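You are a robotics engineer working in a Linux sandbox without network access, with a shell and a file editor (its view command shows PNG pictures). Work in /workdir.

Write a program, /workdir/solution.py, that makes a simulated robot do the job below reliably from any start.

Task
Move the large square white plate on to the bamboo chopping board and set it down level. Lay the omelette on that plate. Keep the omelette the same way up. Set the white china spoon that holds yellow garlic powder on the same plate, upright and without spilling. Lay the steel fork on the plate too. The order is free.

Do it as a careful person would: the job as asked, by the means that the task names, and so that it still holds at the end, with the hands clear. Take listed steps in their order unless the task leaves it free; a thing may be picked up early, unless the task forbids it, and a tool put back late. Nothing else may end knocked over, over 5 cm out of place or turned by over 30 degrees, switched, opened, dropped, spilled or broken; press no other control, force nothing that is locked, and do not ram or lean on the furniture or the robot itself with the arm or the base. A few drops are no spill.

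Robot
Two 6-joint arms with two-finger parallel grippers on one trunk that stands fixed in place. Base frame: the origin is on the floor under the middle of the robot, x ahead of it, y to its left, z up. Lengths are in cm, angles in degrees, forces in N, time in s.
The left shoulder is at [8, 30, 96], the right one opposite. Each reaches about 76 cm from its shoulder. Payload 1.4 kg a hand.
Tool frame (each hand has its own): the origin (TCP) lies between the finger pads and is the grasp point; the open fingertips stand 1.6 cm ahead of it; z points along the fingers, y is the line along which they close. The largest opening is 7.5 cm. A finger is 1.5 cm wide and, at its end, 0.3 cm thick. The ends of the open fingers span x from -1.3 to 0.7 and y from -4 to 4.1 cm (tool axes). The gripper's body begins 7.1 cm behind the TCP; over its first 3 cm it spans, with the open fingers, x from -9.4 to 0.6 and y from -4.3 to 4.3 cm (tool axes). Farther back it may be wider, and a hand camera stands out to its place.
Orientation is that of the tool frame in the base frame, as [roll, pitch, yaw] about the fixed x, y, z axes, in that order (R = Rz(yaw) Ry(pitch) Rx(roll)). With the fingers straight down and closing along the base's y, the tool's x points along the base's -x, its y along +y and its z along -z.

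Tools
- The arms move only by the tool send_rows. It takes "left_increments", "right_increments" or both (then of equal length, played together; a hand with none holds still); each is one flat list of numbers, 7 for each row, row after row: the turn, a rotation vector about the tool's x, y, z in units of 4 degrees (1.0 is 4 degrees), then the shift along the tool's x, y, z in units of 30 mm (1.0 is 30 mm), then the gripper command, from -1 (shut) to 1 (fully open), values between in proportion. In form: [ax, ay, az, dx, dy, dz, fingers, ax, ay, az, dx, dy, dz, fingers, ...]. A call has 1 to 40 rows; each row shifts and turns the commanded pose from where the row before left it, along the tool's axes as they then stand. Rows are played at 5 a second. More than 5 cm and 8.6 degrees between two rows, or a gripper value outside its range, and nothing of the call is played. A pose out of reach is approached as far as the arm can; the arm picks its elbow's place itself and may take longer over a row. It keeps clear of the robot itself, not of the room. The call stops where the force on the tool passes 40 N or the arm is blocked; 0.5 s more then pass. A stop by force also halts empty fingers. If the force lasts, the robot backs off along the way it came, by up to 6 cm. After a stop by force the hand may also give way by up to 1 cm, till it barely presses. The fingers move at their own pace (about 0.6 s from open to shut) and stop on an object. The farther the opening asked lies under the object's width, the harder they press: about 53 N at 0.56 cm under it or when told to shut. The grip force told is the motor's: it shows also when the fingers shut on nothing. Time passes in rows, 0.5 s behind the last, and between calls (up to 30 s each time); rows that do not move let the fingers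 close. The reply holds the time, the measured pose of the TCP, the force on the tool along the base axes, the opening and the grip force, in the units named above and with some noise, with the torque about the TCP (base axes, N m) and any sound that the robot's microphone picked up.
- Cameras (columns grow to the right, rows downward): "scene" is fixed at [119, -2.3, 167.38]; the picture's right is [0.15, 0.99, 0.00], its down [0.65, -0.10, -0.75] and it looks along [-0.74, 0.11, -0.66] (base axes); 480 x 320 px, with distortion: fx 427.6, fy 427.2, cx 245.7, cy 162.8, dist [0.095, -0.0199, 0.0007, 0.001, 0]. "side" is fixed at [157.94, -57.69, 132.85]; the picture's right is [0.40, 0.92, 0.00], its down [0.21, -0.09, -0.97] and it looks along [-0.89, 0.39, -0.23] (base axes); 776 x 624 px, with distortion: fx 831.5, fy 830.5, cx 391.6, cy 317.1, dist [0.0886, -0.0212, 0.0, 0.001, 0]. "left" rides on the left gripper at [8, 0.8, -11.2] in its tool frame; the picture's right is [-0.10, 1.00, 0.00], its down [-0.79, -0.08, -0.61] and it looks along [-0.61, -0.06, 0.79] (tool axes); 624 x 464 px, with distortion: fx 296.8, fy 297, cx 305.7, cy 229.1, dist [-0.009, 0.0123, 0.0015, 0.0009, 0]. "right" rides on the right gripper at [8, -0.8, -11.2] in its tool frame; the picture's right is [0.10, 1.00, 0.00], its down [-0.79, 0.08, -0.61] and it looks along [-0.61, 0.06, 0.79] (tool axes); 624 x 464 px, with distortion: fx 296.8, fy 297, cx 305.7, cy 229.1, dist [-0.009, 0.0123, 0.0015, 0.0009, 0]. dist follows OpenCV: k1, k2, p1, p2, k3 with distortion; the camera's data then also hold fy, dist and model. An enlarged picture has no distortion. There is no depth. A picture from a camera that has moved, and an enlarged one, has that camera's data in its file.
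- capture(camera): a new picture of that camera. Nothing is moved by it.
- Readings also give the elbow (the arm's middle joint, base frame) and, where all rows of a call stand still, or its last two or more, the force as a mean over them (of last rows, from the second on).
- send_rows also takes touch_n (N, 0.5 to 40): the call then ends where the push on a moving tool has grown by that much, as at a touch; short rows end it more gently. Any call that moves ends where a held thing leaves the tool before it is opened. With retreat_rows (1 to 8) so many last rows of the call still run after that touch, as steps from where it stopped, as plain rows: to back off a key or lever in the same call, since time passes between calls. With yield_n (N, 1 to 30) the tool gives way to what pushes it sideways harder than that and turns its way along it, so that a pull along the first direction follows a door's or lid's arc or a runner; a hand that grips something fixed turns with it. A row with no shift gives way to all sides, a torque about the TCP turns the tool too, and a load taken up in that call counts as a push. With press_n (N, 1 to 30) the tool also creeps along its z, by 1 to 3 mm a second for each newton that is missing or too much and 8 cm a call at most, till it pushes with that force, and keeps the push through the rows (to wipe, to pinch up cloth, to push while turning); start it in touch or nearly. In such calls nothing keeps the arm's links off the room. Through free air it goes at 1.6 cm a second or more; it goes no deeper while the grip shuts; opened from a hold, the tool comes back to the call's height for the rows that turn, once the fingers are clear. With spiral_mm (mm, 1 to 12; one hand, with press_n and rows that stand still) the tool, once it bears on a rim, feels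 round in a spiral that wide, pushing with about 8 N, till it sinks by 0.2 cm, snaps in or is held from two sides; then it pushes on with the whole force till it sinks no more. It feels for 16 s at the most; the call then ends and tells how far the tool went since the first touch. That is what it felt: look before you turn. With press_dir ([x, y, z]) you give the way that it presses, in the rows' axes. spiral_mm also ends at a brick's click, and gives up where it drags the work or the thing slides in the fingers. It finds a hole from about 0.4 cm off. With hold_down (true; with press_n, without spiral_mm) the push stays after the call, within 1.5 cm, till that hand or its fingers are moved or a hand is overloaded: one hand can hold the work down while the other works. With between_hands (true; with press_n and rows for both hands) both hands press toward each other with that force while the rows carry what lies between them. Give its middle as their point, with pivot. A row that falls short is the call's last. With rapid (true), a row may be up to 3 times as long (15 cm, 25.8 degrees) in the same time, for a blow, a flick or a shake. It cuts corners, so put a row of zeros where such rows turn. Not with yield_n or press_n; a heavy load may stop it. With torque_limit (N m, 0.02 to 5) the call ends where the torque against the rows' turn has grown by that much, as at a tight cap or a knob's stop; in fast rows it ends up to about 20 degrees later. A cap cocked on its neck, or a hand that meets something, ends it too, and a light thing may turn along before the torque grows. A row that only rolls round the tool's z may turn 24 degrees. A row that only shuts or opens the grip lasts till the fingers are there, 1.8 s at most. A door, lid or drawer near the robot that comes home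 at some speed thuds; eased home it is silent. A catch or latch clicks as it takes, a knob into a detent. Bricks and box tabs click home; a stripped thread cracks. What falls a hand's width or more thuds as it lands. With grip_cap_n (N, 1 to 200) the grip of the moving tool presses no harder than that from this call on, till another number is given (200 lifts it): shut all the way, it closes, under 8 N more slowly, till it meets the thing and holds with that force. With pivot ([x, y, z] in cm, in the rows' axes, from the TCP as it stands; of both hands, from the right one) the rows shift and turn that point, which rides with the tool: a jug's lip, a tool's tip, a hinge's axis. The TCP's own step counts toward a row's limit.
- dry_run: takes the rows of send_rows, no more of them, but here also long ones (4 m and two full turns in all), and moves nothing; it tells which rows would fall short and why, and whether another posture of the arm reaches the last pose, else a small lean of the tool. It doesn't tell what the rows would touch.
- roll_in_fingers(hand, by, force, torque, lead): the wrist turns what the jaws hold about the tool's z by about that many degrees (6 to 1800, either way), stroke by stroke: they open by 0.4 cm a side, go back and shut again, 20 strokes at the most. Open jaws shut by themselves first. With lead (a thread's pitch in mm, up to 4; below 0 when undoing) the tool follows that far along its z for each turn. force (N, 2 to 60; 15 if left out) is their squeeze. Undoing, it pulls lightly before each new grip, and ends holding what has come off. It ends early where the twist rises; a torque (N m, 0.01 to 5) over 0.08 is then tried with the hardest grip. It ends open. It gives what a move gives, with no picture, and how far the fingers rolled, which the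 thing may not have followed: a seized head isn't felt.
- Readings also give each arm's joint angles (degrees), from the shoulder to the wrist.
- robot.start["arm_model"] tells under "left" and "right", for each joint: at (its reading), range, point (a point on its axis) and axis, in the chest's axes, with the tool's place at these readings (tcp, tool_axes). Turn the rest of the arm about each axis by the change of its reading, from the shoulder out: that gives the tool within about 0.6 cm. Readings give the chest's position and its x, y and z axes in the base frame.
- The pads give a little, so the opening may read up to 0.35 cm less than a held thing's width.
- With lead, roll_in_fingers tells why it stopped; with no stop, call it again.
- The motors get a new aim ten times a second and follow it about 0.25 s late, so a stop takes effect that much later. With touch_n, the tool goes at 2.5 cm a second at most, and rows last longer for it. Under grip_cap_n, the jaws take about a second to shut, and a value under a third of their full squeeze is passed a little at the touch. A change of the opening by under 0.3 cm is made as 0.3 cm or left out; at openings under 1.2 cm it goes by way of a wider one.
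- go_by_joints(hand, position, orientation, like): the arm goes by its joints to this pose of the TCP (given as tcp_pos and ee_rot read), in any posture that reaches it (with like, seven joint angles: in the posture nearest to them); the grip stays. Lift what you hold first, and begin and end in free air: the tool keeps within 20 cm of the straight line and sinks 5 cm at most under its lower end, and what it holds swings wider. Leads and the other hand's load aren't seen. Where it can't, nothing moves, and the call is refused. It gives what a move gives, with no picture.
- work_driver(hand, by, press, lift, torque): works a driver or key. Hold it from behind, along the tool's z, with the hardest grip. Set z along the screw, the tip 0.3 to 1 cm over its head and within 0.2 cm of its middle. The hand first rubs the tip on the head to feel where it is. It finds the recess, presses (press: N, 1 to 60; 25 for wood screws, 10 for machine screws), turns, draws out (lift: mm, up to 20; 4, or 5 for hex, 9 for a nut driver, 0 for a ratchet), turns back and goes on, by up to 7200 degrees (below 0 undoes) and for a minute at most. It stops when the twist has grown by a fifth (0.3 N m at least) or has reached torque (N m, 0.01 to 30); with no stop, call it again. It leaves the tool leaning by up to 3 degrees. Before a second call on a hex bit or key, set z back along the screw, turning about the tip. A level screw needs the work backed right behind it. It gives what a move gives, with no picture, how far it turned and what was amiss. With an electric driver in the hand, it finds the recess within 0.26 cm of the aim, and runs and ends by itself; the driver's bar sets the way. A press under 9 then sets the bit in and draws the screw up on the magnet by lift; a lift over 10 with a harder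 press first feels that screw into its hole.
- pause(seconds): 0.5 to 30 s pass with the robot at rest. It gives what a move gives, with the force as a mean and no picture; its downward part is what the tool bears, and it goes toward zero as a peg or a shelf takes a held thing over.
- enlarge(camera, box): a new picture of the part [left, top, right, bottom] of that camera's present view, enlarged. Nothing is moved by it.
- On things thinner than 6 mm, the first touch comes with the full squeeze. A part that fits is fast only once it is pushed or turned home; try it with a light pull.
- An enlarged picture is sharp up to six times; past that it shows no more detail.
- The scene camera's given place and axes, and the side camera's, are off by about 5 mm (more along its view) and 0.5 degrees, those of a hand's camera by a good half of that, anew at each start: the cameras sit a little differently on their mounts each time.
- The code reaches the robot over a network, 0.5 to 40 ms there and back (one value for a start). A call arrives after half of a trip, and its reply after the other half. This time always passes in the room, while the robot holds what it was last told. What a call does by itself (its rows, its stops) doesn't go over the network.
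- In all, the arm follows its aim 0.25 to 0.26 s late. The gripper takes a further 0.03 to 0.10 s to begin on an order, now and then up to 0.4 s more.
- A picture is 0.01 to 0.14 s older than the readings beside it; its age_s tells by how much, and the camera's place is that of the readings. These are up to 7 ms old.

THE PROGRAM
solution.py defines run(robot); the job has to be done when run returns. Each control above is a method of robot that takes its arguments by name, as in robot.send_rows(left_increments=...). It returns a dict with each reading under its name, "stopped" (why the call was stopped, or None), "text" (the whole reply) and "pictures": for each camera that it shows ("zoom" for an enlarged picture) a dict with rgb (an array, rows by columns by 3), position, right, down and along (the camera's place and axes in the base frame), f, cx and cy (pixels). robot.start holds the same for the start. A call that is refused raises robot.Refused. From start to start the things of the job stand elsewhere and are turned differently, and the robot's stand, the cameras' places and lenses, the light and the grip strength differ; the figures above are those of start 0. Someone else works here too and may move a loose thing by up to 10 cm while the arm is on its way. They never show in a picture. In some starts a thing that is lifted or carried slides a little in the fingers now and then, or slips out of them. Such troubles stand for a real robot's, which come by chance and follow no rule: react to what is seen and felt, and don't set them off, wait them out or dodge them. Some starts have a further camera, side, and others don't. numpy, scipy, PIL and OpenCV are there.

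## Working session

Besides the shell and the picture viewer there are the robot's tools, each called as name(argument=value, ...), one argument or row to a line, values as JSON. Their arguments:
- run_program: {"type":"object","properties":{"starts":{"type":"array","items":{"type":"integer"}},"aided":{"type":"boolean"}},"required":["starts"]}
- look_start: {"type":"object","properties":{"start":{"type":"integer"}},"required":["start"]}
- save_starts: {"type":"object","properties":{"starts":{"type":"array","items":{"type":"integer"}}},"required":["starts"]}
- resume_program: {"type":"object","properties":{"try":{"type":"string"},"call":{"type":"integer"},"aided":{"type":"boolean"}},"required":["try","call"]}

Start 0 reads:
time: 0.0
left_tcp_pos: [30.34, 30.25, 103.25]
left_ee_rot: [179.6, -0.7, 180.0]
left_wrist_force: [-0.9, 0.7, -0.2]
left_ft_torque: [0.01, 0.01, -0.01]
left_opening: 7.5
left_grasp_force: 0.0
left_joint angles: [-0.3, 5.0, 0.0, 87.5, 88.2, 90.4, -0.3]
left_elbow: [10.3, 29.99, 122.3]
right_tcp_pos: [23.77, -46.06, 103.41]
right_ee_rot: [179.9, 0.3, 179.8]
right_wrist_force: [-0.9, -0.1, -0.6]
right_ft_torque: [-0.01, 0.01, -0.02]
right_opening: 7.5
right_grasp_force: 0.0
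right_joint angles: [-36.2, 1.3, 0.0, 90.8, 87.7, 89.7, -36.0]
right_elbow: [8.11, -31.5, 122.4]
chest position: [0.02, 0.0, 95.98]
chest axes: [[1.0, 0.0, 0.0], [0.0, 1.0, 0.0], [0.0, 0.0, 1.0]]
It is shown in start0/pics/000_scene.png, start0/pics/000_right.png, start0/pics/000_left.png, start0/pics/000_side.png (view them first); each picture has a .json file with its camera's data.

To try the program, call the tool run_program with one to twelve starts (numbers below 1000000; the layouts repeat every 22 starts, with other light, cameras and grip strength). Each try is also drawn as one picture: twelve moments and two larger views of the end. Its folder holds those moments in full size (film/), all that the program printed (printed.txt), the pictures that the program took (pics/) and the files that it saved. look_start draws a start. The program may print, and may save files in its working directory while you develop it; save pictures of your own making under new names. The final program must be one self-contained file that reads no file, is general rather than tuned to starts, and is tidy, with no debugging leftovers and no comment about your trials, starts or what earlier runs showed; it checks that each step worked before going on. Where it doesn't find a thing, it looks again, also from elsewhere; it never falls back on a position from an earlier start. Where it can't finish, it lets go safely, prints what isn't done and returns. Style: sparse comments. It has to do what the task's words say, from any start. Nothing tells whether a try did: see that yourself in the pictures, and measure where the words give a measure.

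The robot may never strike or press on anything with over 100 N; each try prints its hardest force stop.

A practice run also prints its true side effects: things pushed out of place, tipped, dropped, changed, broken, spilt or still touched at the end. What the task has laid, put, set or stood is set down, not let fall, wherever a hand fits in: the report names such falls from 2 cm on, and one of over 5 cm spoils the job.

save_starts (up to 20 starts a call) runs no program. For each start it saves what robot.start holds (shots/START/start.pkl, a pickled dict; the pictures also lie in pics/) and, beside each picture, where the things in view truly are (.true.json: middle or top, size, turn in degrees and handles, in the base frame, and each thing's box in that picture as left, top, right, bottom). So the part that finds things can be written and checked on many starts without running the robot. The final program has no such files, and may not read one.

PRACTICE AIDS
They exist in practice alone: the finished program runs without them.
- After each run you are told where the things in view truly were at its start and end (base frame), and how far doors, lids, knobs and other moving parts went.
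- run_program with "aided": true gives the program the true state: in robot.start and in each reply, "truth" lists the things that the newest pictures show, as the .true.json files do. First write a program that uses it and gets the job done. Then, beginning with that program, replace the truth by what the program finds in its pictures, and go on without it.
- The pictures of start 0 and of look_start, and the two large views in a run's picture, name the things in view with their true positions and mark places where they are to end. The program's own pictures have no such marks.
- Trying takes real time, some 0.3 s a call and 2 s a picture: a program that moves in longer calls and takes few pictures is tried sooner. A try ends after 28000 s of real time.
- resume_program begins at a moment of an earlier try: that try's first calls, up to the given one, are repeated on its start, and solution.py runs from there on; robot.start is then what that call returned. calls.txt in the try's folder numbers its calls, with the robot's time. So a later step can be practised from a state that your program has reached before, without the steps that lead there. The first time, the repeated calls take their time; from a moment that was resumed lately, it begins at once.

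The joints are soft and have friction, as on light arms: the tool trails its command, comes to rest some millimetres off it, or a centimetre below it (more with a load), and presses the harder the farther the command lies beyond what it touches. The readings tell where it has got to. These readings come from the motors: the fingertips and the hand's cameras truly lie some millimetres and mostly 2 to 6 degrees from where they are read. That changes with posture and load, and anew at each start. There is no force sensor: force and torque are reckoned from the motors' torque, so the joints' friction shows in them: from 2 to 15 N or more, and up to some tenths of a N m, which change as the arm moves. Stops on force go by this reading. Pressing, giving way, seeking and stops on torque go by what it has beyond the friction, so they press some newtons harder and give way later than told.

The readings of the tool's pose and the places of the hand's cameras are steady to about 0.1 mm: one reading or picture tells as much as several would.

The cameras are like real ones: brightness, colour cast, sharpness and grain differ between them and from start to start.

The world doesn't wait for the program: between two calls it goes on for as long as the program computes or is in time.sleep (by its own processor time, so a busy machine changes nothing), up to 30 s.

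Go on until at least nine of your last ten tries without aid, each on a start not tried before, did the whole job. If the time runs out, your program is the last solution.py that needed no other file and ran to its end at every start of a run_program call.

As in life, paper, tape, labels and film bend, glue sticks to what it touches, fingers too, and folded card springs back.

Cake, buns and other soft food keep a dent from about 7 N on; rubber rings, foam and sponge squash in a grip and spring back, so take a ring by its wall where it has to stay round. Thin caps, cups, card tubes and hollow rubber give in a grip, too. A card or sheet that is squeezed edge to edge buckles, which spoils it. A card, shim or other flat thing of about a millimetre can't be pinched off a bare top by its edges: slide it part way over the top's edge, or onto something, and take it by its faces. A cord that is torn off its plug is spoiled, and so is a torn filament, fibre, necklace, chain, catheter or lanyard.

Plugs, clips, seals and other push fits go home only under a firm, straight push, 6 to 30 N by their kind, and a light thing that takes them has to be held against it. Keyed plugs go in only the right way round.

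```bash
cd /workdir; ls -laR . | head -50; cat start0/pics/*.json; nproc; free -g; python3 -V; pip list 2>/dev/null | head -50
```

```text
.:
total 16
drwxr-xr-x  4 agent agent 4096 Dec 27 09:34 .
drwxr-xr-x 22 root  root  4096 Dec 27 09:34 ..
drwxr-xr-x  2 agent agent 4096 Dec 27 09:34 pics
drwxr-xr-x  3 agent agent 4096 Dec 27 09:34 start0

./pics:
total 8
drwxr-xr-x 2 agent agent 4096 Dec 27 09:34 .
drwxr-xr-x 4 agent agent 4096 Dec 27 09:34 ..

./start0:
total 12
drwxr-xr-x 3 agent agent 4096 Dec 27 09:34 .
drwxr-xr-x 4 agent agent 4096 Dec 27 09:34 ..
drwxr-xr-x 2 agent agent 4096 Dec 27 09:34 pics

./start0/pics:
total 1476
drwxr-xr-x 2 agent agent   4096 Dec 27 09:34 .
drwxr-xr-x 3 agent agent   4096 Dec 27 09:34 ..
-rw-r--r-- 1 agent agent    274 Jan  1  1970 000_left.json
-rw-r--r-- 1 agent agent 367294 Jan  1  1970 000_left.png
-rw-r--r-- 1 agent agent    274 Jan  1  1970 000_right.json
-rw-r--r-- 1 agent agent 338836 Jan  1  1970 000_right.png
-rw-r--r-- 1 agent agent    269 Jan  1  1970 000_scene.json
-rw-r--r-- 1 agent agent 245222 Jan  1  1970 000_scene.png
-rw-r--r-- 1 agent agent    271 Jan  1  1970 000_side.json
-rw-r--r-- 1 agent agent 528473 Jan  1  1970 000_side.png
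{"position": [22.32, 30.95, 114.53], "right": [0.0987, 0.9951, 0.0059], "down": [0.7948, -0.0823, 0.6013], "along": [0.5987, -0.0546, -0.7991], "f": 296.8, "cx": 305.7, "cy": 229.1, "fy": 297.0, "dist": [-0.009, 0.0123, 0.0015, 0.0009, 0], "model": "radial", "age_s": 0.049}{"position": [15.89, -46.79, 114.52], "right": [-0.0928, 0.9957, 0.0007], "down": [0.7842, 0.0727, 0.6162], "along": [0.6135, 0.0577, -0.7875], "f": 296.8, "cx": 305.7, "cy": 229.1, "fy": 297.0, "dist": [-0.009, 0.0123, 0.0015, 0.0009, 0], "model": "radial", "age_s": 0.052}{"position": [119.0, -2.3, 167.38], "right": [0.1494, 0.9888, 0.0], "down": [0.6544, -0.0988, -0.7497], "along": [-0.7413, 0.112, -0.6618], "f": 427.6, "cx": 245.7, "cy": 162.8, "fy": 427.2, "dist": [0.095, -0.0199, 0.0007, 0.001, 0], "model": "radial", "age_s": 0.037}{"position": [157.94, -57.69, 132.85], "right": [0.3959, 0.9183, 0.0], "down": [0.2073, -0.0894, -0.9742], "along": [-0.8946, 0.3857, -0.2257], "f": 831.5, "cx": 391.6, "cy": 317.1, "fy": 830.5, "dist": [0.0886, -0.0212, 0.0, 0.001, 0], "model": "radial", "age_s": 0.043}2
               total        used        free      shared  buff/cache   available
Mem:               3           0           3           0           0           3
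Swap:              0           0           0
Python 3.13.15
```

View /workdir/start0/pics/000_scene.png

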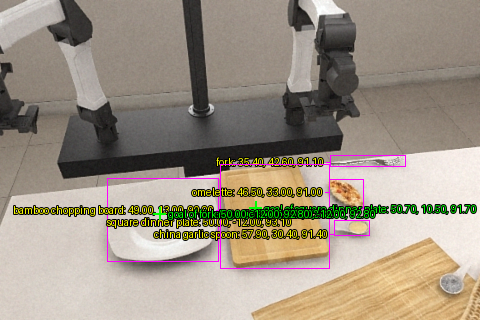

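View /workdir/start0/pics/000_right.png

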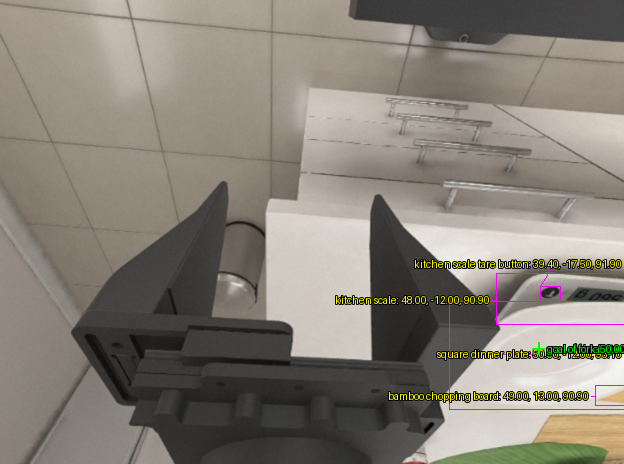

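View /workdir/start0/pics/000_left.png

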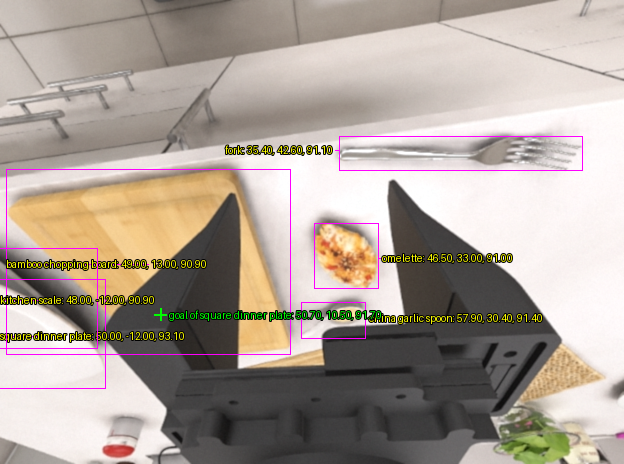

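View /workdir/start0/pics/000_side.png

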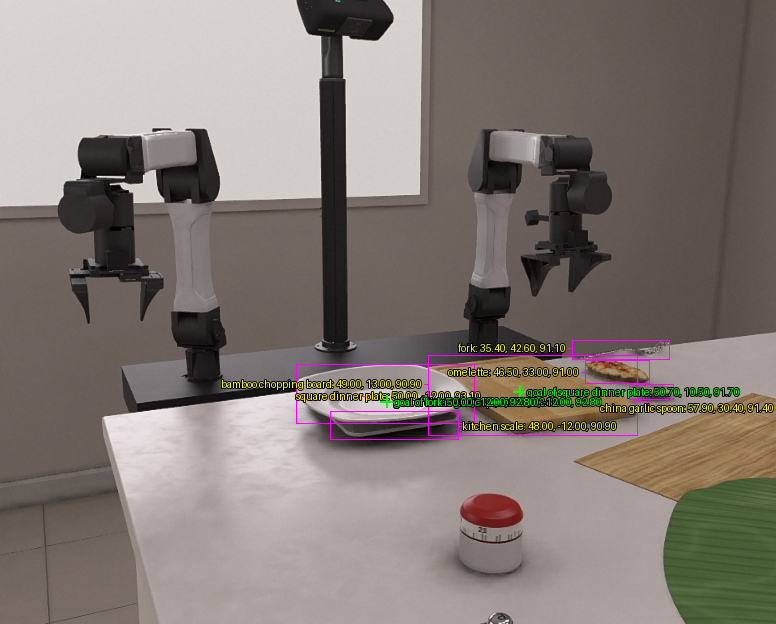

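save_starts(
  starts=[0,1,2,3,4,5,6,7,8,9,10,11,12,13,14,15,16,17,18,19],
)

```text
shots/0: start.pkl, pics/000_scene.true.json, pics/000_right.true.json, pics/000_left.true.json, pics/000_side.true.json
shots/1: start.pkl, pics/000_scene.true.json, pics/000_right.true.json, pics/000_left.true.json, pics/000_side.true.json
shots/2: start.pkl, pics/000_scene.true.json, pics/000_right.true.json, pics/000_left.true.json, pics/000_side.true.json
shots/3: start.pkl, pics/000_scene.true.json, pics/000_right.true.json, pics/000_left.true.json, pics/000_side.true.json
shots/4: start.pkl, pics/000_scene.true.json, pics/000_right.true.json, pics/000_left.true.json, pics/000_side.true.json
shots/5: start.pkl, pics/000_scene.true.json, pics/000_right.true.json, pics/000_left.true.json, pics/000_side.true.json
shots/6: start.pkl, pics/000_scene.true.json, pics/000_right.true.json, pics/000_left.true.json, pics/000_side.true.json
shots/7: start.pkl, pics/000_scene.true.json, pics/000_right.true.json, pics/000_left.true.json, pics/000_side.true.json
shots/8: start.pkl, pics/000_scene.true.json, pics/000_right.true.json, pics/000_left.true.json, pics/000_side.true.json
shots/9: start.pkl, pics/000_scene.true.json, pics/000_right.true.json, pics/000_left.true.json, pics/000_side.true.json
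shots/10: start.pkl, pics/000_scene.true.json, pics/000_right.true.json, pics/000_left.true.json, pics/000_side.true.json
shots/11: start.pkl, pics/000_scene.true.json, pics/000_right.true.json, pics/000_left.true.json, pics/000_side.true.json
shots/12: start.pkl, pics/000_scene.true.json, pics/000_right.true.json, pics/000_left.true.json, pics/000_side.true.json
shots/13: start.pkl, pics/000_scene.true.json, pics/000_right.true.json, pics/000_left.true.json, pics/000_side.true.json
shots/14: start.pkl, pics/000_scene.true.json, pics/000_right.true.json, pics/000_left.true.json, pics/000_side.true.json
shots/15: start.pkl, pics/000_scene.true.json, pics/000_right.true.json, pics/000_left.true.json, pics/000_side.true.json
shots/16: start.pkl, pics/000_scene.true.json, pics/000_right.true.json, pics/000_left.true.json, pics/000_side.true.json
shots/17: start.pkl, pics/000_scene.true.json, pics/000_right.true.json, pics/000_left.true.json, pics/000_side.true.json
shots/18: start.pkl, pics/000_scene.true.json, pics/000_right.true.json, pics/000_left.true.json, pics/000_side.true.json
shots/19: start.pkl, pics/000_scene.true.json, pics/000_right.true.json, pics/000_left.true.json, pics/000_side.true.json
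```

```bash
cd /workdir; python3 -c "
import numpy, scipy, PIL, cv2
print(numpy.__version__, scipy.__version__, PIL.__version__, cv2.__version__)
"; python3 -m pip list 2>/dev/null; which gcc g++ cc; df -h .; ls /usr/local/lib/python3.13/site-packages
```

```text
2.3.5 1.16.1 12.3.0 4.12.0
Filesystem      Size  Used Avail Use% Mounted on
/dev/vda        252G  1.5G   80G   2% /which: no gcc in (/usr/local/sbin:/usr/local/bin:/usr/sbin:/usr/bin:/sbin:/bin)
which: no g++ in (/usr/local/sbin:/usr/local/bin:/usr/sbin:/usr/bin:/sbin:/bin)
which: no cc in (/usr/local/sbin:/usr/local/bin:/usr/sbin:/usr/bin:/sbin:/bin)
```

save_starts(
  starts=[20,21,22,23,24,25,26,27,28,29,30,31,32,33,34,35,36,37,38,39],
)

```text
shots/20: start.pkl, pics/000_scene.true.json, pics/000_right.true.json, pics/000_left.true.json, pics/000_side.true.json
shots/21: start.pkl, pics/000_scene.true.json, pics/000_right.true.json, pics/000_left.true.json, pics/000_side.true.json
shots/22: start.pkl, pics/000_scene.true.json, pics/000_right.true.json, pics/000_left.true.json, pics/000_side.true.json
shots/23: start.pkl, pics/000_scene.true.json, pics/000_right.true.json, pics/000_left.true.json, pics/000_side.true.json
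shots/24: start.pkl, pics/000_scene.true.json, pics/000_right.true.json, pics/000_left.true.json, pics/000_side.true.json
shots/25: start.pkl, pics/000_scene.true.json, pics/000_right.true.json, pics/000_left.true.json, pics/000_side.true.json
shots/26: start.pkl, pics/000_scene.true.json, pics/000_right.true.json, pics/000_left.true.json, pics/000_side.true.json
shots/27: start.pkl, pics/000_scene.true.json, pics/000_right.true.json, pics/000_left.true.json, pics/000_side.true.json
shots/28: start.pkl, pics/000_scene.true.json, pics/000_right.true.json, pics/000_left.true.json, pics/000_side.true.json
shots/29: start.pkl, pics/000_scene.true.json, pics/000_right.true.json, pics/000_left.true.json, pics/000_side.true.json
shots/30: start.pkl, pics/000_scene.true.json, pics/000_right.true.json, pics/000_left.true.json, pics/000_side.true.json
shots/31: start.pkl, pics/000_scene.true.json, pics/000_right.true.json, pics/000_left.true.json, pics/000_side.true.json
shots/32: start.pkl, pics/000_scene.true.json, pics/000_right.true.json, pics/000_left.true.json, pics/000_side.true.json
shots/33: start.pkl, pics/000_scene.true.json, pics/000_right.true.json, pics/000_left.true.json, pics/000_side.true.json
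shots/34: start.pkl, pics/000_scene.true.json, pics/000_right.true.json, pics/000_left.true.json, pics/000_side.true.json
shots/35: start.pkl, pics/000_scene.true.json, pics/000_right.true.json, pics/000_left.true.json, pics/000_side.true.json
shots/36: start.pkl, pics/000_scene.true.json, pics/000_right.true.json, pics/000_left.true.json, pics/000_side.true.json
shots/37: start.pkl, pics/000_scene.true.json, pics/000_right.true.json, pics/000_left.true.json, pics/000_side.true.json
shots/38: start.pkl, pics/000_scene.true.json, pics/000_right.true.json, pics/000_left.true.json, pics/000_side.true.json
shots/39: start.pkl, pics/000_scene.true.json, pics/000_right.true.json, pics/000_left.true.json, pics/000_side.true.json
```

```bash
cd /workdir; ls -R shots/0; cat shots/0/pics/*.true.json; python3 -c "
import pickle
s=pickle.load(open('shots/0/start.pkl','rb'))
for k,v in s.items():
    if k=='pictures':
        for c,p in v.items(): print(c,{a:(b.shape if hasattr(b,'shape') else b) for a,b in p.items()})
    else: print(k,':',v)
"
```

```text
shots/0:
pics
start.pkl

shots/0/pics:
000_left.json
000_left.png
000_left.true.json
000_right.json
000_right.png
000_right.true.json
000_scene.json
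000_scene.png
000_scene.true.json
000_side.json
000_side.png
000_side.true.json
{"time_s": 0.0, "things": [{"name": "square dinner plate", "centre": [50.0, -12.0, 93.1], "size": [24.8, 24.8, 2.6], "yaw": -90.0, "tilt": 0, "foot_top_z": [91.8, 94.4], "box": [-20, 279, 105, 388]}, {"name": "chopping board", "top": [50.7, 10.5, 91.7], "size": [14.0, 12.0], "yaw": 0.0}, {"name": "omelette", "centre": [46.5, 33.0, 91.0], "corners": [[51.4, 35.0, 91.4], [46.5, 36.1, 90.9], [41.6, 30.9, 90.4], [46.7, 29.9, 91.0]], "top_z": 92.3, "box": [314, 223, 378, 288]}, {"name": "china garlic spoon", "centre": [57.9, 30.4, 91.4], "size": [9.0, 4.1, 2.9], "yaw": 100.0, "tilt": 0, "foot_top_z": [90.0, 92.9], "box": [301, 302, 365, 338]}, {"name": "fork", "centre": [35.4, 42.6, 91.1], "size": [19.5, 2.5, 2.2], "yaw": 83.0, "tilt": 0, "foot_top_z": [90.0, 92.2], "handles": [[35.1, 39.9, 90.7]], "box": [339, 136, 582, 170]}, {"name": "bamboo chopping board", "centre": [49.0, 13.0, 90.9], "size": [29.8, 21.2, 1.8], "yaw": 0.0, "tilt": 0, "foot_top_z": [90.0, 91.7], "box": [6, 169, 290, 354]}, {"name": "kitchen scale tare button", "centre": [39.4, -17.5, 91.9], "handles": [[39.4, -17.5, 92.1]], "moves": "slides", "axis": [0.0, 0.0, -1.0], "now": -0.0, "shut_open": [0.0, 0.2]}, {"name": "kitchen scale", "centre": [48.0, -12.0, 90.9], "size": [17.0, 22.0, 1.8], "yaw": -90.0, "tilt": 0, "foot_top_z": [90.0, 91.8], "box": [-19, 248, 97, 348]}]}{"time_s": 0.0, "things": [{"name": "square dinner plate", "centre": [50.0, -12.0, 93.1], "size": [24.8, 24.8, 2.6], "yaw": -90.0, "tilt": 0, "foot_top_z": [91.8, 94.4], "box": [449, 301, 634, 409]}, {"name": "chopping board", "top": [50.7, 10.5, 91.7], "size": [14.0, 12.0], "yaw": 0.0}, {"name": "omelette", "centre": [46.5, 33.0, 91.0], "corners": [[51.4, 35.0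, 91.4], [46.5, 36.1, 90.9], [41.6, 30.9, 90.4], [46.7, 29.9, 91.0]], "top_z": 92.3}, {"name": "china garlic spoon", "centre": [57.9, 30.4, 91.4], "size": [9.0, 4.1, 2.9], "yaw": 100.0, "tilt": 0, "foot_top_z": [90.0, 92.9]}, {"name": "fork", "centre": [35.4, 42.6, 91.1], "size": [19.5, 2.5, 2.2], "yaw": 83.0, "tilt": 0, "foot_top_z": [90.0, 92.2], "handles": [[35.1, 39.9, 90.7]]}, {"name": "bamboo chopping board", "centre": [49.0, 13.0, 90.9], "size": [29.8, 21.2, 1.8], "yaw": 0.0, "tilt": 0, "foot_top_z": [90.0, 91.7], "box": [595, 385, 634, 405]}, {"name": "kitchen scale tare button", "centre": [39.4, -17.5, 91.9], "handles": [[39.4, -17.5, 92.1]], "moves": "slides", "axis": [0.0, 0.0, -1.0], "now": -0.0, "shut_open": [0.0, 0.2], "box": [540, 286, 560, 299]}, {"name": "kitchen scale", "centre": [48.0, -12.0, 90.9], "size": [17.0, 22.0, 1.8], "yaw": -90.0, "tilt": 0, "foot_top_z": [90.0, 91.8], "box": [496, 273, 632, 324]}]}{"time_s": 0.0, "things": [{"name": "square dinner plate", "centre": [50.0, -12.0, 93.1], "size": [24.8, 24.8, 2.6], "yaw": -90.0, "tilt": 0, "foot_top_z": [91.8, 94.4], "box": [107, 178, 218, 261]}, {"name": "chopping board", "top": [50.7, 10.5, 91.7], "size": [14.0, 12.0], "yaw": 0.0}, {"name": "omelette", "centre": [46.5, 33.0, 91.0], "corners": [[51.4, 35.0, 91.4], [46.5, 36.1, 90.9], [41.6, 30.9, 90.4], [46.7, 29.9, 91.0]], "top_z": 92.3, "box": [329, 179, 363, 208]}, {"name": "china garlic spoon", "centre": [57.9, 30.4, 91.4], "size": [9.0, 4.1, 2.9], "yaw": 100.0, "tilt": 0, "foot_top_z": [90.0, 92.9], "box": [334, 220, 369, 235]}, {"name": "fork", "centre": [35.4, 42.6, 91.1], "size": [19.5, 2.5, 2.2], "yaw": 83.0, "tilt": 0, "foot_top_z": [90.0, 92.2], "handles": [[35.1, 39.9, 90.7]], "box": [330, 155, 405, 166]}, {"name": "bamboo chopping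 board", "centre": [49.0, 13.0, 90.9], "size": [29.8, 21.2, 1.8], "yaw": 0.0, "tilt": 0, "foot_top_z": [90.0, 91.7], "box": [220, 164, 329, 268]}, {"name": "kitchen scale tare button", "centre": [39.4, -17.5, 91.9], "handles": [[39.4, -17.5, 92.1]], "moves": "slides", "axis": [0.0, 0.0, -1.0], "now": -0.0, "shut_open": [0.0, 0.2]}, {"name": "kitchen scale", "centre": [48.0, -12.0, 90.9], "size": [17.0, 22.0, 1.8], "yaw": -90.0, "tilt": 0, "foot_top_z": [90.0, 91.8]}]}{"time_s": 0.0, "things": [{"name": "square dinner plate", "centre": [50.0, -12.0, 93.1], "size": [24.8, 24.8, 2.6], "yaw": -90.0, "tilt": 0, "foot_top_z": [91.8, 94.4], "box": [296, 364, 474, 423]}, {"name": "chopping board", "top": [50.7, 10.5, 91.7], "size": [14.0, 12.0], "yaw": 0.0}, {"name": "omelette", "centre": [46.5, 33.0, 91.0], "corners": [[51.4, 35.0, 91.4], [46.5, 36.1, 90.9], [41.6, 30.9, 90.4], [46.7, 29.9, 91.0]], "top_z": 92.3, "box": [585, 360, 649, 383]}, {"name": "china garlic spoon", "centre": [57.9, 30.4, 91.4], "size": [9.0, 4.1, 2.9], "yaw": 100.0, "tilt": 0, "foot_top_z": [90.0, 92.9], "box": [629, 384, 673, 399]}, {"name": "fork", "centre": [35.4, 42.6, 91.1], "size": [19.5, 2.5, 2.2], "yaw": 83.0, "tilt": 0, "foot_top_z": [90.0, 92.2], "handles": [[35.1, 39.9, 90.7]], "box": [572, 340, 669, 359]}, {"name": "bamboo chopping board", "centre": [49.0, 13.0, 90.9], "size": [29.8, 21.2, 1.8], "yaw": 0.0, "tilt": 0, "foot_top_z": [90.0, 91.7], "box": [428, 355, 637, 435]}, {"name": "kitchen scale tare button", "centre": [39.4, -17.5, 91.9], "handles": [[39.4, -17.5, 92.1]], "moves": "slides", "axis": [0.0, 0.0, -1.0], "now": -0.0, "shut_open": [0.0, 0.2]}, {"name": "kitchen scale", "centre": [48.0, -12.0, 90.9], "size": [17.0, 22.0, 1.8], "yaw": -90.0, "tilt": 0, "foot_top_z": [90.0, 91.8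], "box": [330, 411, 458, 439]}]}stopped : None
text : time: 0.0
left_tcp_pos: [30.34, 30.25, 103.25]
left_ee_rot: [179.6, -0.7, 180.0]
left_wrist_force: [-0.9, 0.7, -0.2]
left_ft_torque: [0.01, 0.01, -0.01]
left_opening: 7.5
left_grasp_force: 0.0
left_joint angles: [-0.3, 5.0, 0.0, 87.5, 88.2, 90.4, -0.3]
left_elbow: [10.3, 29.99, 122.3]
right_tcp_pos: [23.77, -46.06, 103.41]
right_ee_rot: [179.9, 0.3, 179.8]
right_wrist_force: [-0.9, -0.1, -0.6]
right_ft_torque: [-0.01, 0.01, -0.02]
right_opening: 7.5
right_grasp_force: 0.0
right_joint angles: [-36.2, 1.3, 0.0, 90.8, 87.7, 89.7, -36.0]
right_elbow: [8.11, -31.5, 122.4]
chest position: [0.02, 0.0, 95.98]
chest axes: [[1.0, 0.0, 0.0], [0.0, 1.0, 0.0], [0.0, 0.0, 1.0]]
time : 0.0
left_tcp_pos : [30.34, 30.25, 103.25]
left_ee_rot : [179.6, -0.7, 180.0]
left_wrist_force : [-0.9, 0.7, -0.2]
left_ft_torque : [0.01, 0.01, -0.01]
left_opening : 7.5
left_grasp_force : 0.0
left_joint angles : [-0.3, 5.0, 0.0, 87.5, 88.2, 90.4, -0.3]
left_elbow : [10.3, 29.99, 122.3]
right_tcp_pos : [23.77, -46.06, 103.41]
right_ee_rot : [179.9, 0.3, 179.8]
right_wrist_force : [-0.9, -0.1, -0.6]
right_ft_torque : [-0.01, 0.01, -0.02]
right_opening : 7.5
right_grasp_force : 0.0
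right_joint angles : [-36.2, 1.3, 0.0, 90.8, 87.7, 89.7, -36.0]
right_elbow : [8.11, -31.5, 122.4]
chest position : [0.02, 0.0, 95.98]
chest axes : [[1.0, 0.0, 0.0], [0.0, 1.0, 0.0], [0.0, 0.0, 1.0]]
scene {'position': (3,), 'right': (3,), 'down': (3,), 'along': (3,), 'f': 427.6, 'cx': 245.7, 'cy': 162.8, 'fy': 427.2, 'dist': (5,), 'model': 'radial', 'age_s': 0.037, 'rgb': (320, 480, 3)}
right {'position': (3,), 'right': (3,), 'down': (3,), 'along': (3,), 'f': 296.8, 'cx': 305.7, 'cy': 229.1, 'fy': 297.0, 'dist': (5,), 'model': 'radial', 'age_s': 0.052, 'rgb': (464, 624, 3)}
left {'position': (3,), 'right': (3,), 'down': (3,), 'along': (3,), 'f': 296.8, 'cx': 305.7, 'cy': 229.1, 'fy': 297.0, 'dist': (5,), 'model': 'radial', 'age_s': 0.049, 'rgb': (464, 624, 3)}
side {'position': (3,), 'right': (3,), 'down': (3,), 'along': (3,), 'f': 831.5, 'cx': 391.6, 'cy': 317.1, 'fy': 830.5, 'dist': (5,), 'model': 'radial', 'age_s': 0.043, 'rgb': (624, 776, 3)}
arm_model : {'left': {'at': [-0.27, 4.98, 0.0, 87.51, 88.22, 90.41, -0.29], 'range': [[-148.0, 173.0], [-88.0, 118.0], [0.0, 0.0], [2.0, 175.0], [-88.0, 88.0], [2.0, 178.0], [-118.0, 118.0]], 'point': [[6.0, 30.0, -4.09], [8.0, 30.01, 0.0], [8.0, 30.01, 0.0], [10.29, 30.02, 26.3], [35.03, 30.14, 31.23], [38.89, 30.16, 23.78], [34.89, 30.16, 20.3]], 'axis': [[0.0, 0.0, -1.0], [-0.0048, 1.0, 0.0], [0.0, 0.0, 0.0], [-0.0048, 1.0, 0.0], [-0.0048, 1.0, 0.0], [0.9999, 0.0048, -0.0123], [0.0124, -0.0071, 0.9999]], 'slides': [False, False, False, False, False, False, False], 'tcp': [30.33, 30.26, 7.26], 'tool_axes': [[-0.9999, 0.0002, 0.0124], [0.0003, 1.0, 0.0071], [-0.0124, 0.0071, -0.9999]]}, 'right': {'at': [-36.16, 1.34, 0.0, 90.78, 87.65, 89.74, -35.96], 'range': [[-148.0, 173.0], [-88.0, 118.0], [0.0, 0.0], [2.0, 175.0], [-88.0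, 88.0], [2.0, 178.0], [-118.0, 118.0]], 'point': [[6.0, -30.0, -4.09], [7.62, -31.18, 0.0], [7.62, -31.18, 0.0], [8.11, -31.54, 26.39], [28.06, -46.12, 31.49], [31.27, -48.47, 24.1], [28.1, -46.13, 20.56]], 'axis': [[0.0, 0.0, 1.0], [0.5901, 0.8073, 0.0], [0.0, 0.0, 0.0], [0.5901, 0.8073, 0.0], [0.5901, 0.8073, 0.0], [-0.8073, 0.5901, -0.0041], [0.006, 0.0013, -1.0]], 'slides': [False, False, False, False, False, False, False], 'tcp': [23.78, -46.1, 7.43], 'tool_axes': [[-1.0, 0.0036, -0.006], [0.0036, 1.0, 0.0013], [0.006, 0.0013, -1.0]]}}
```

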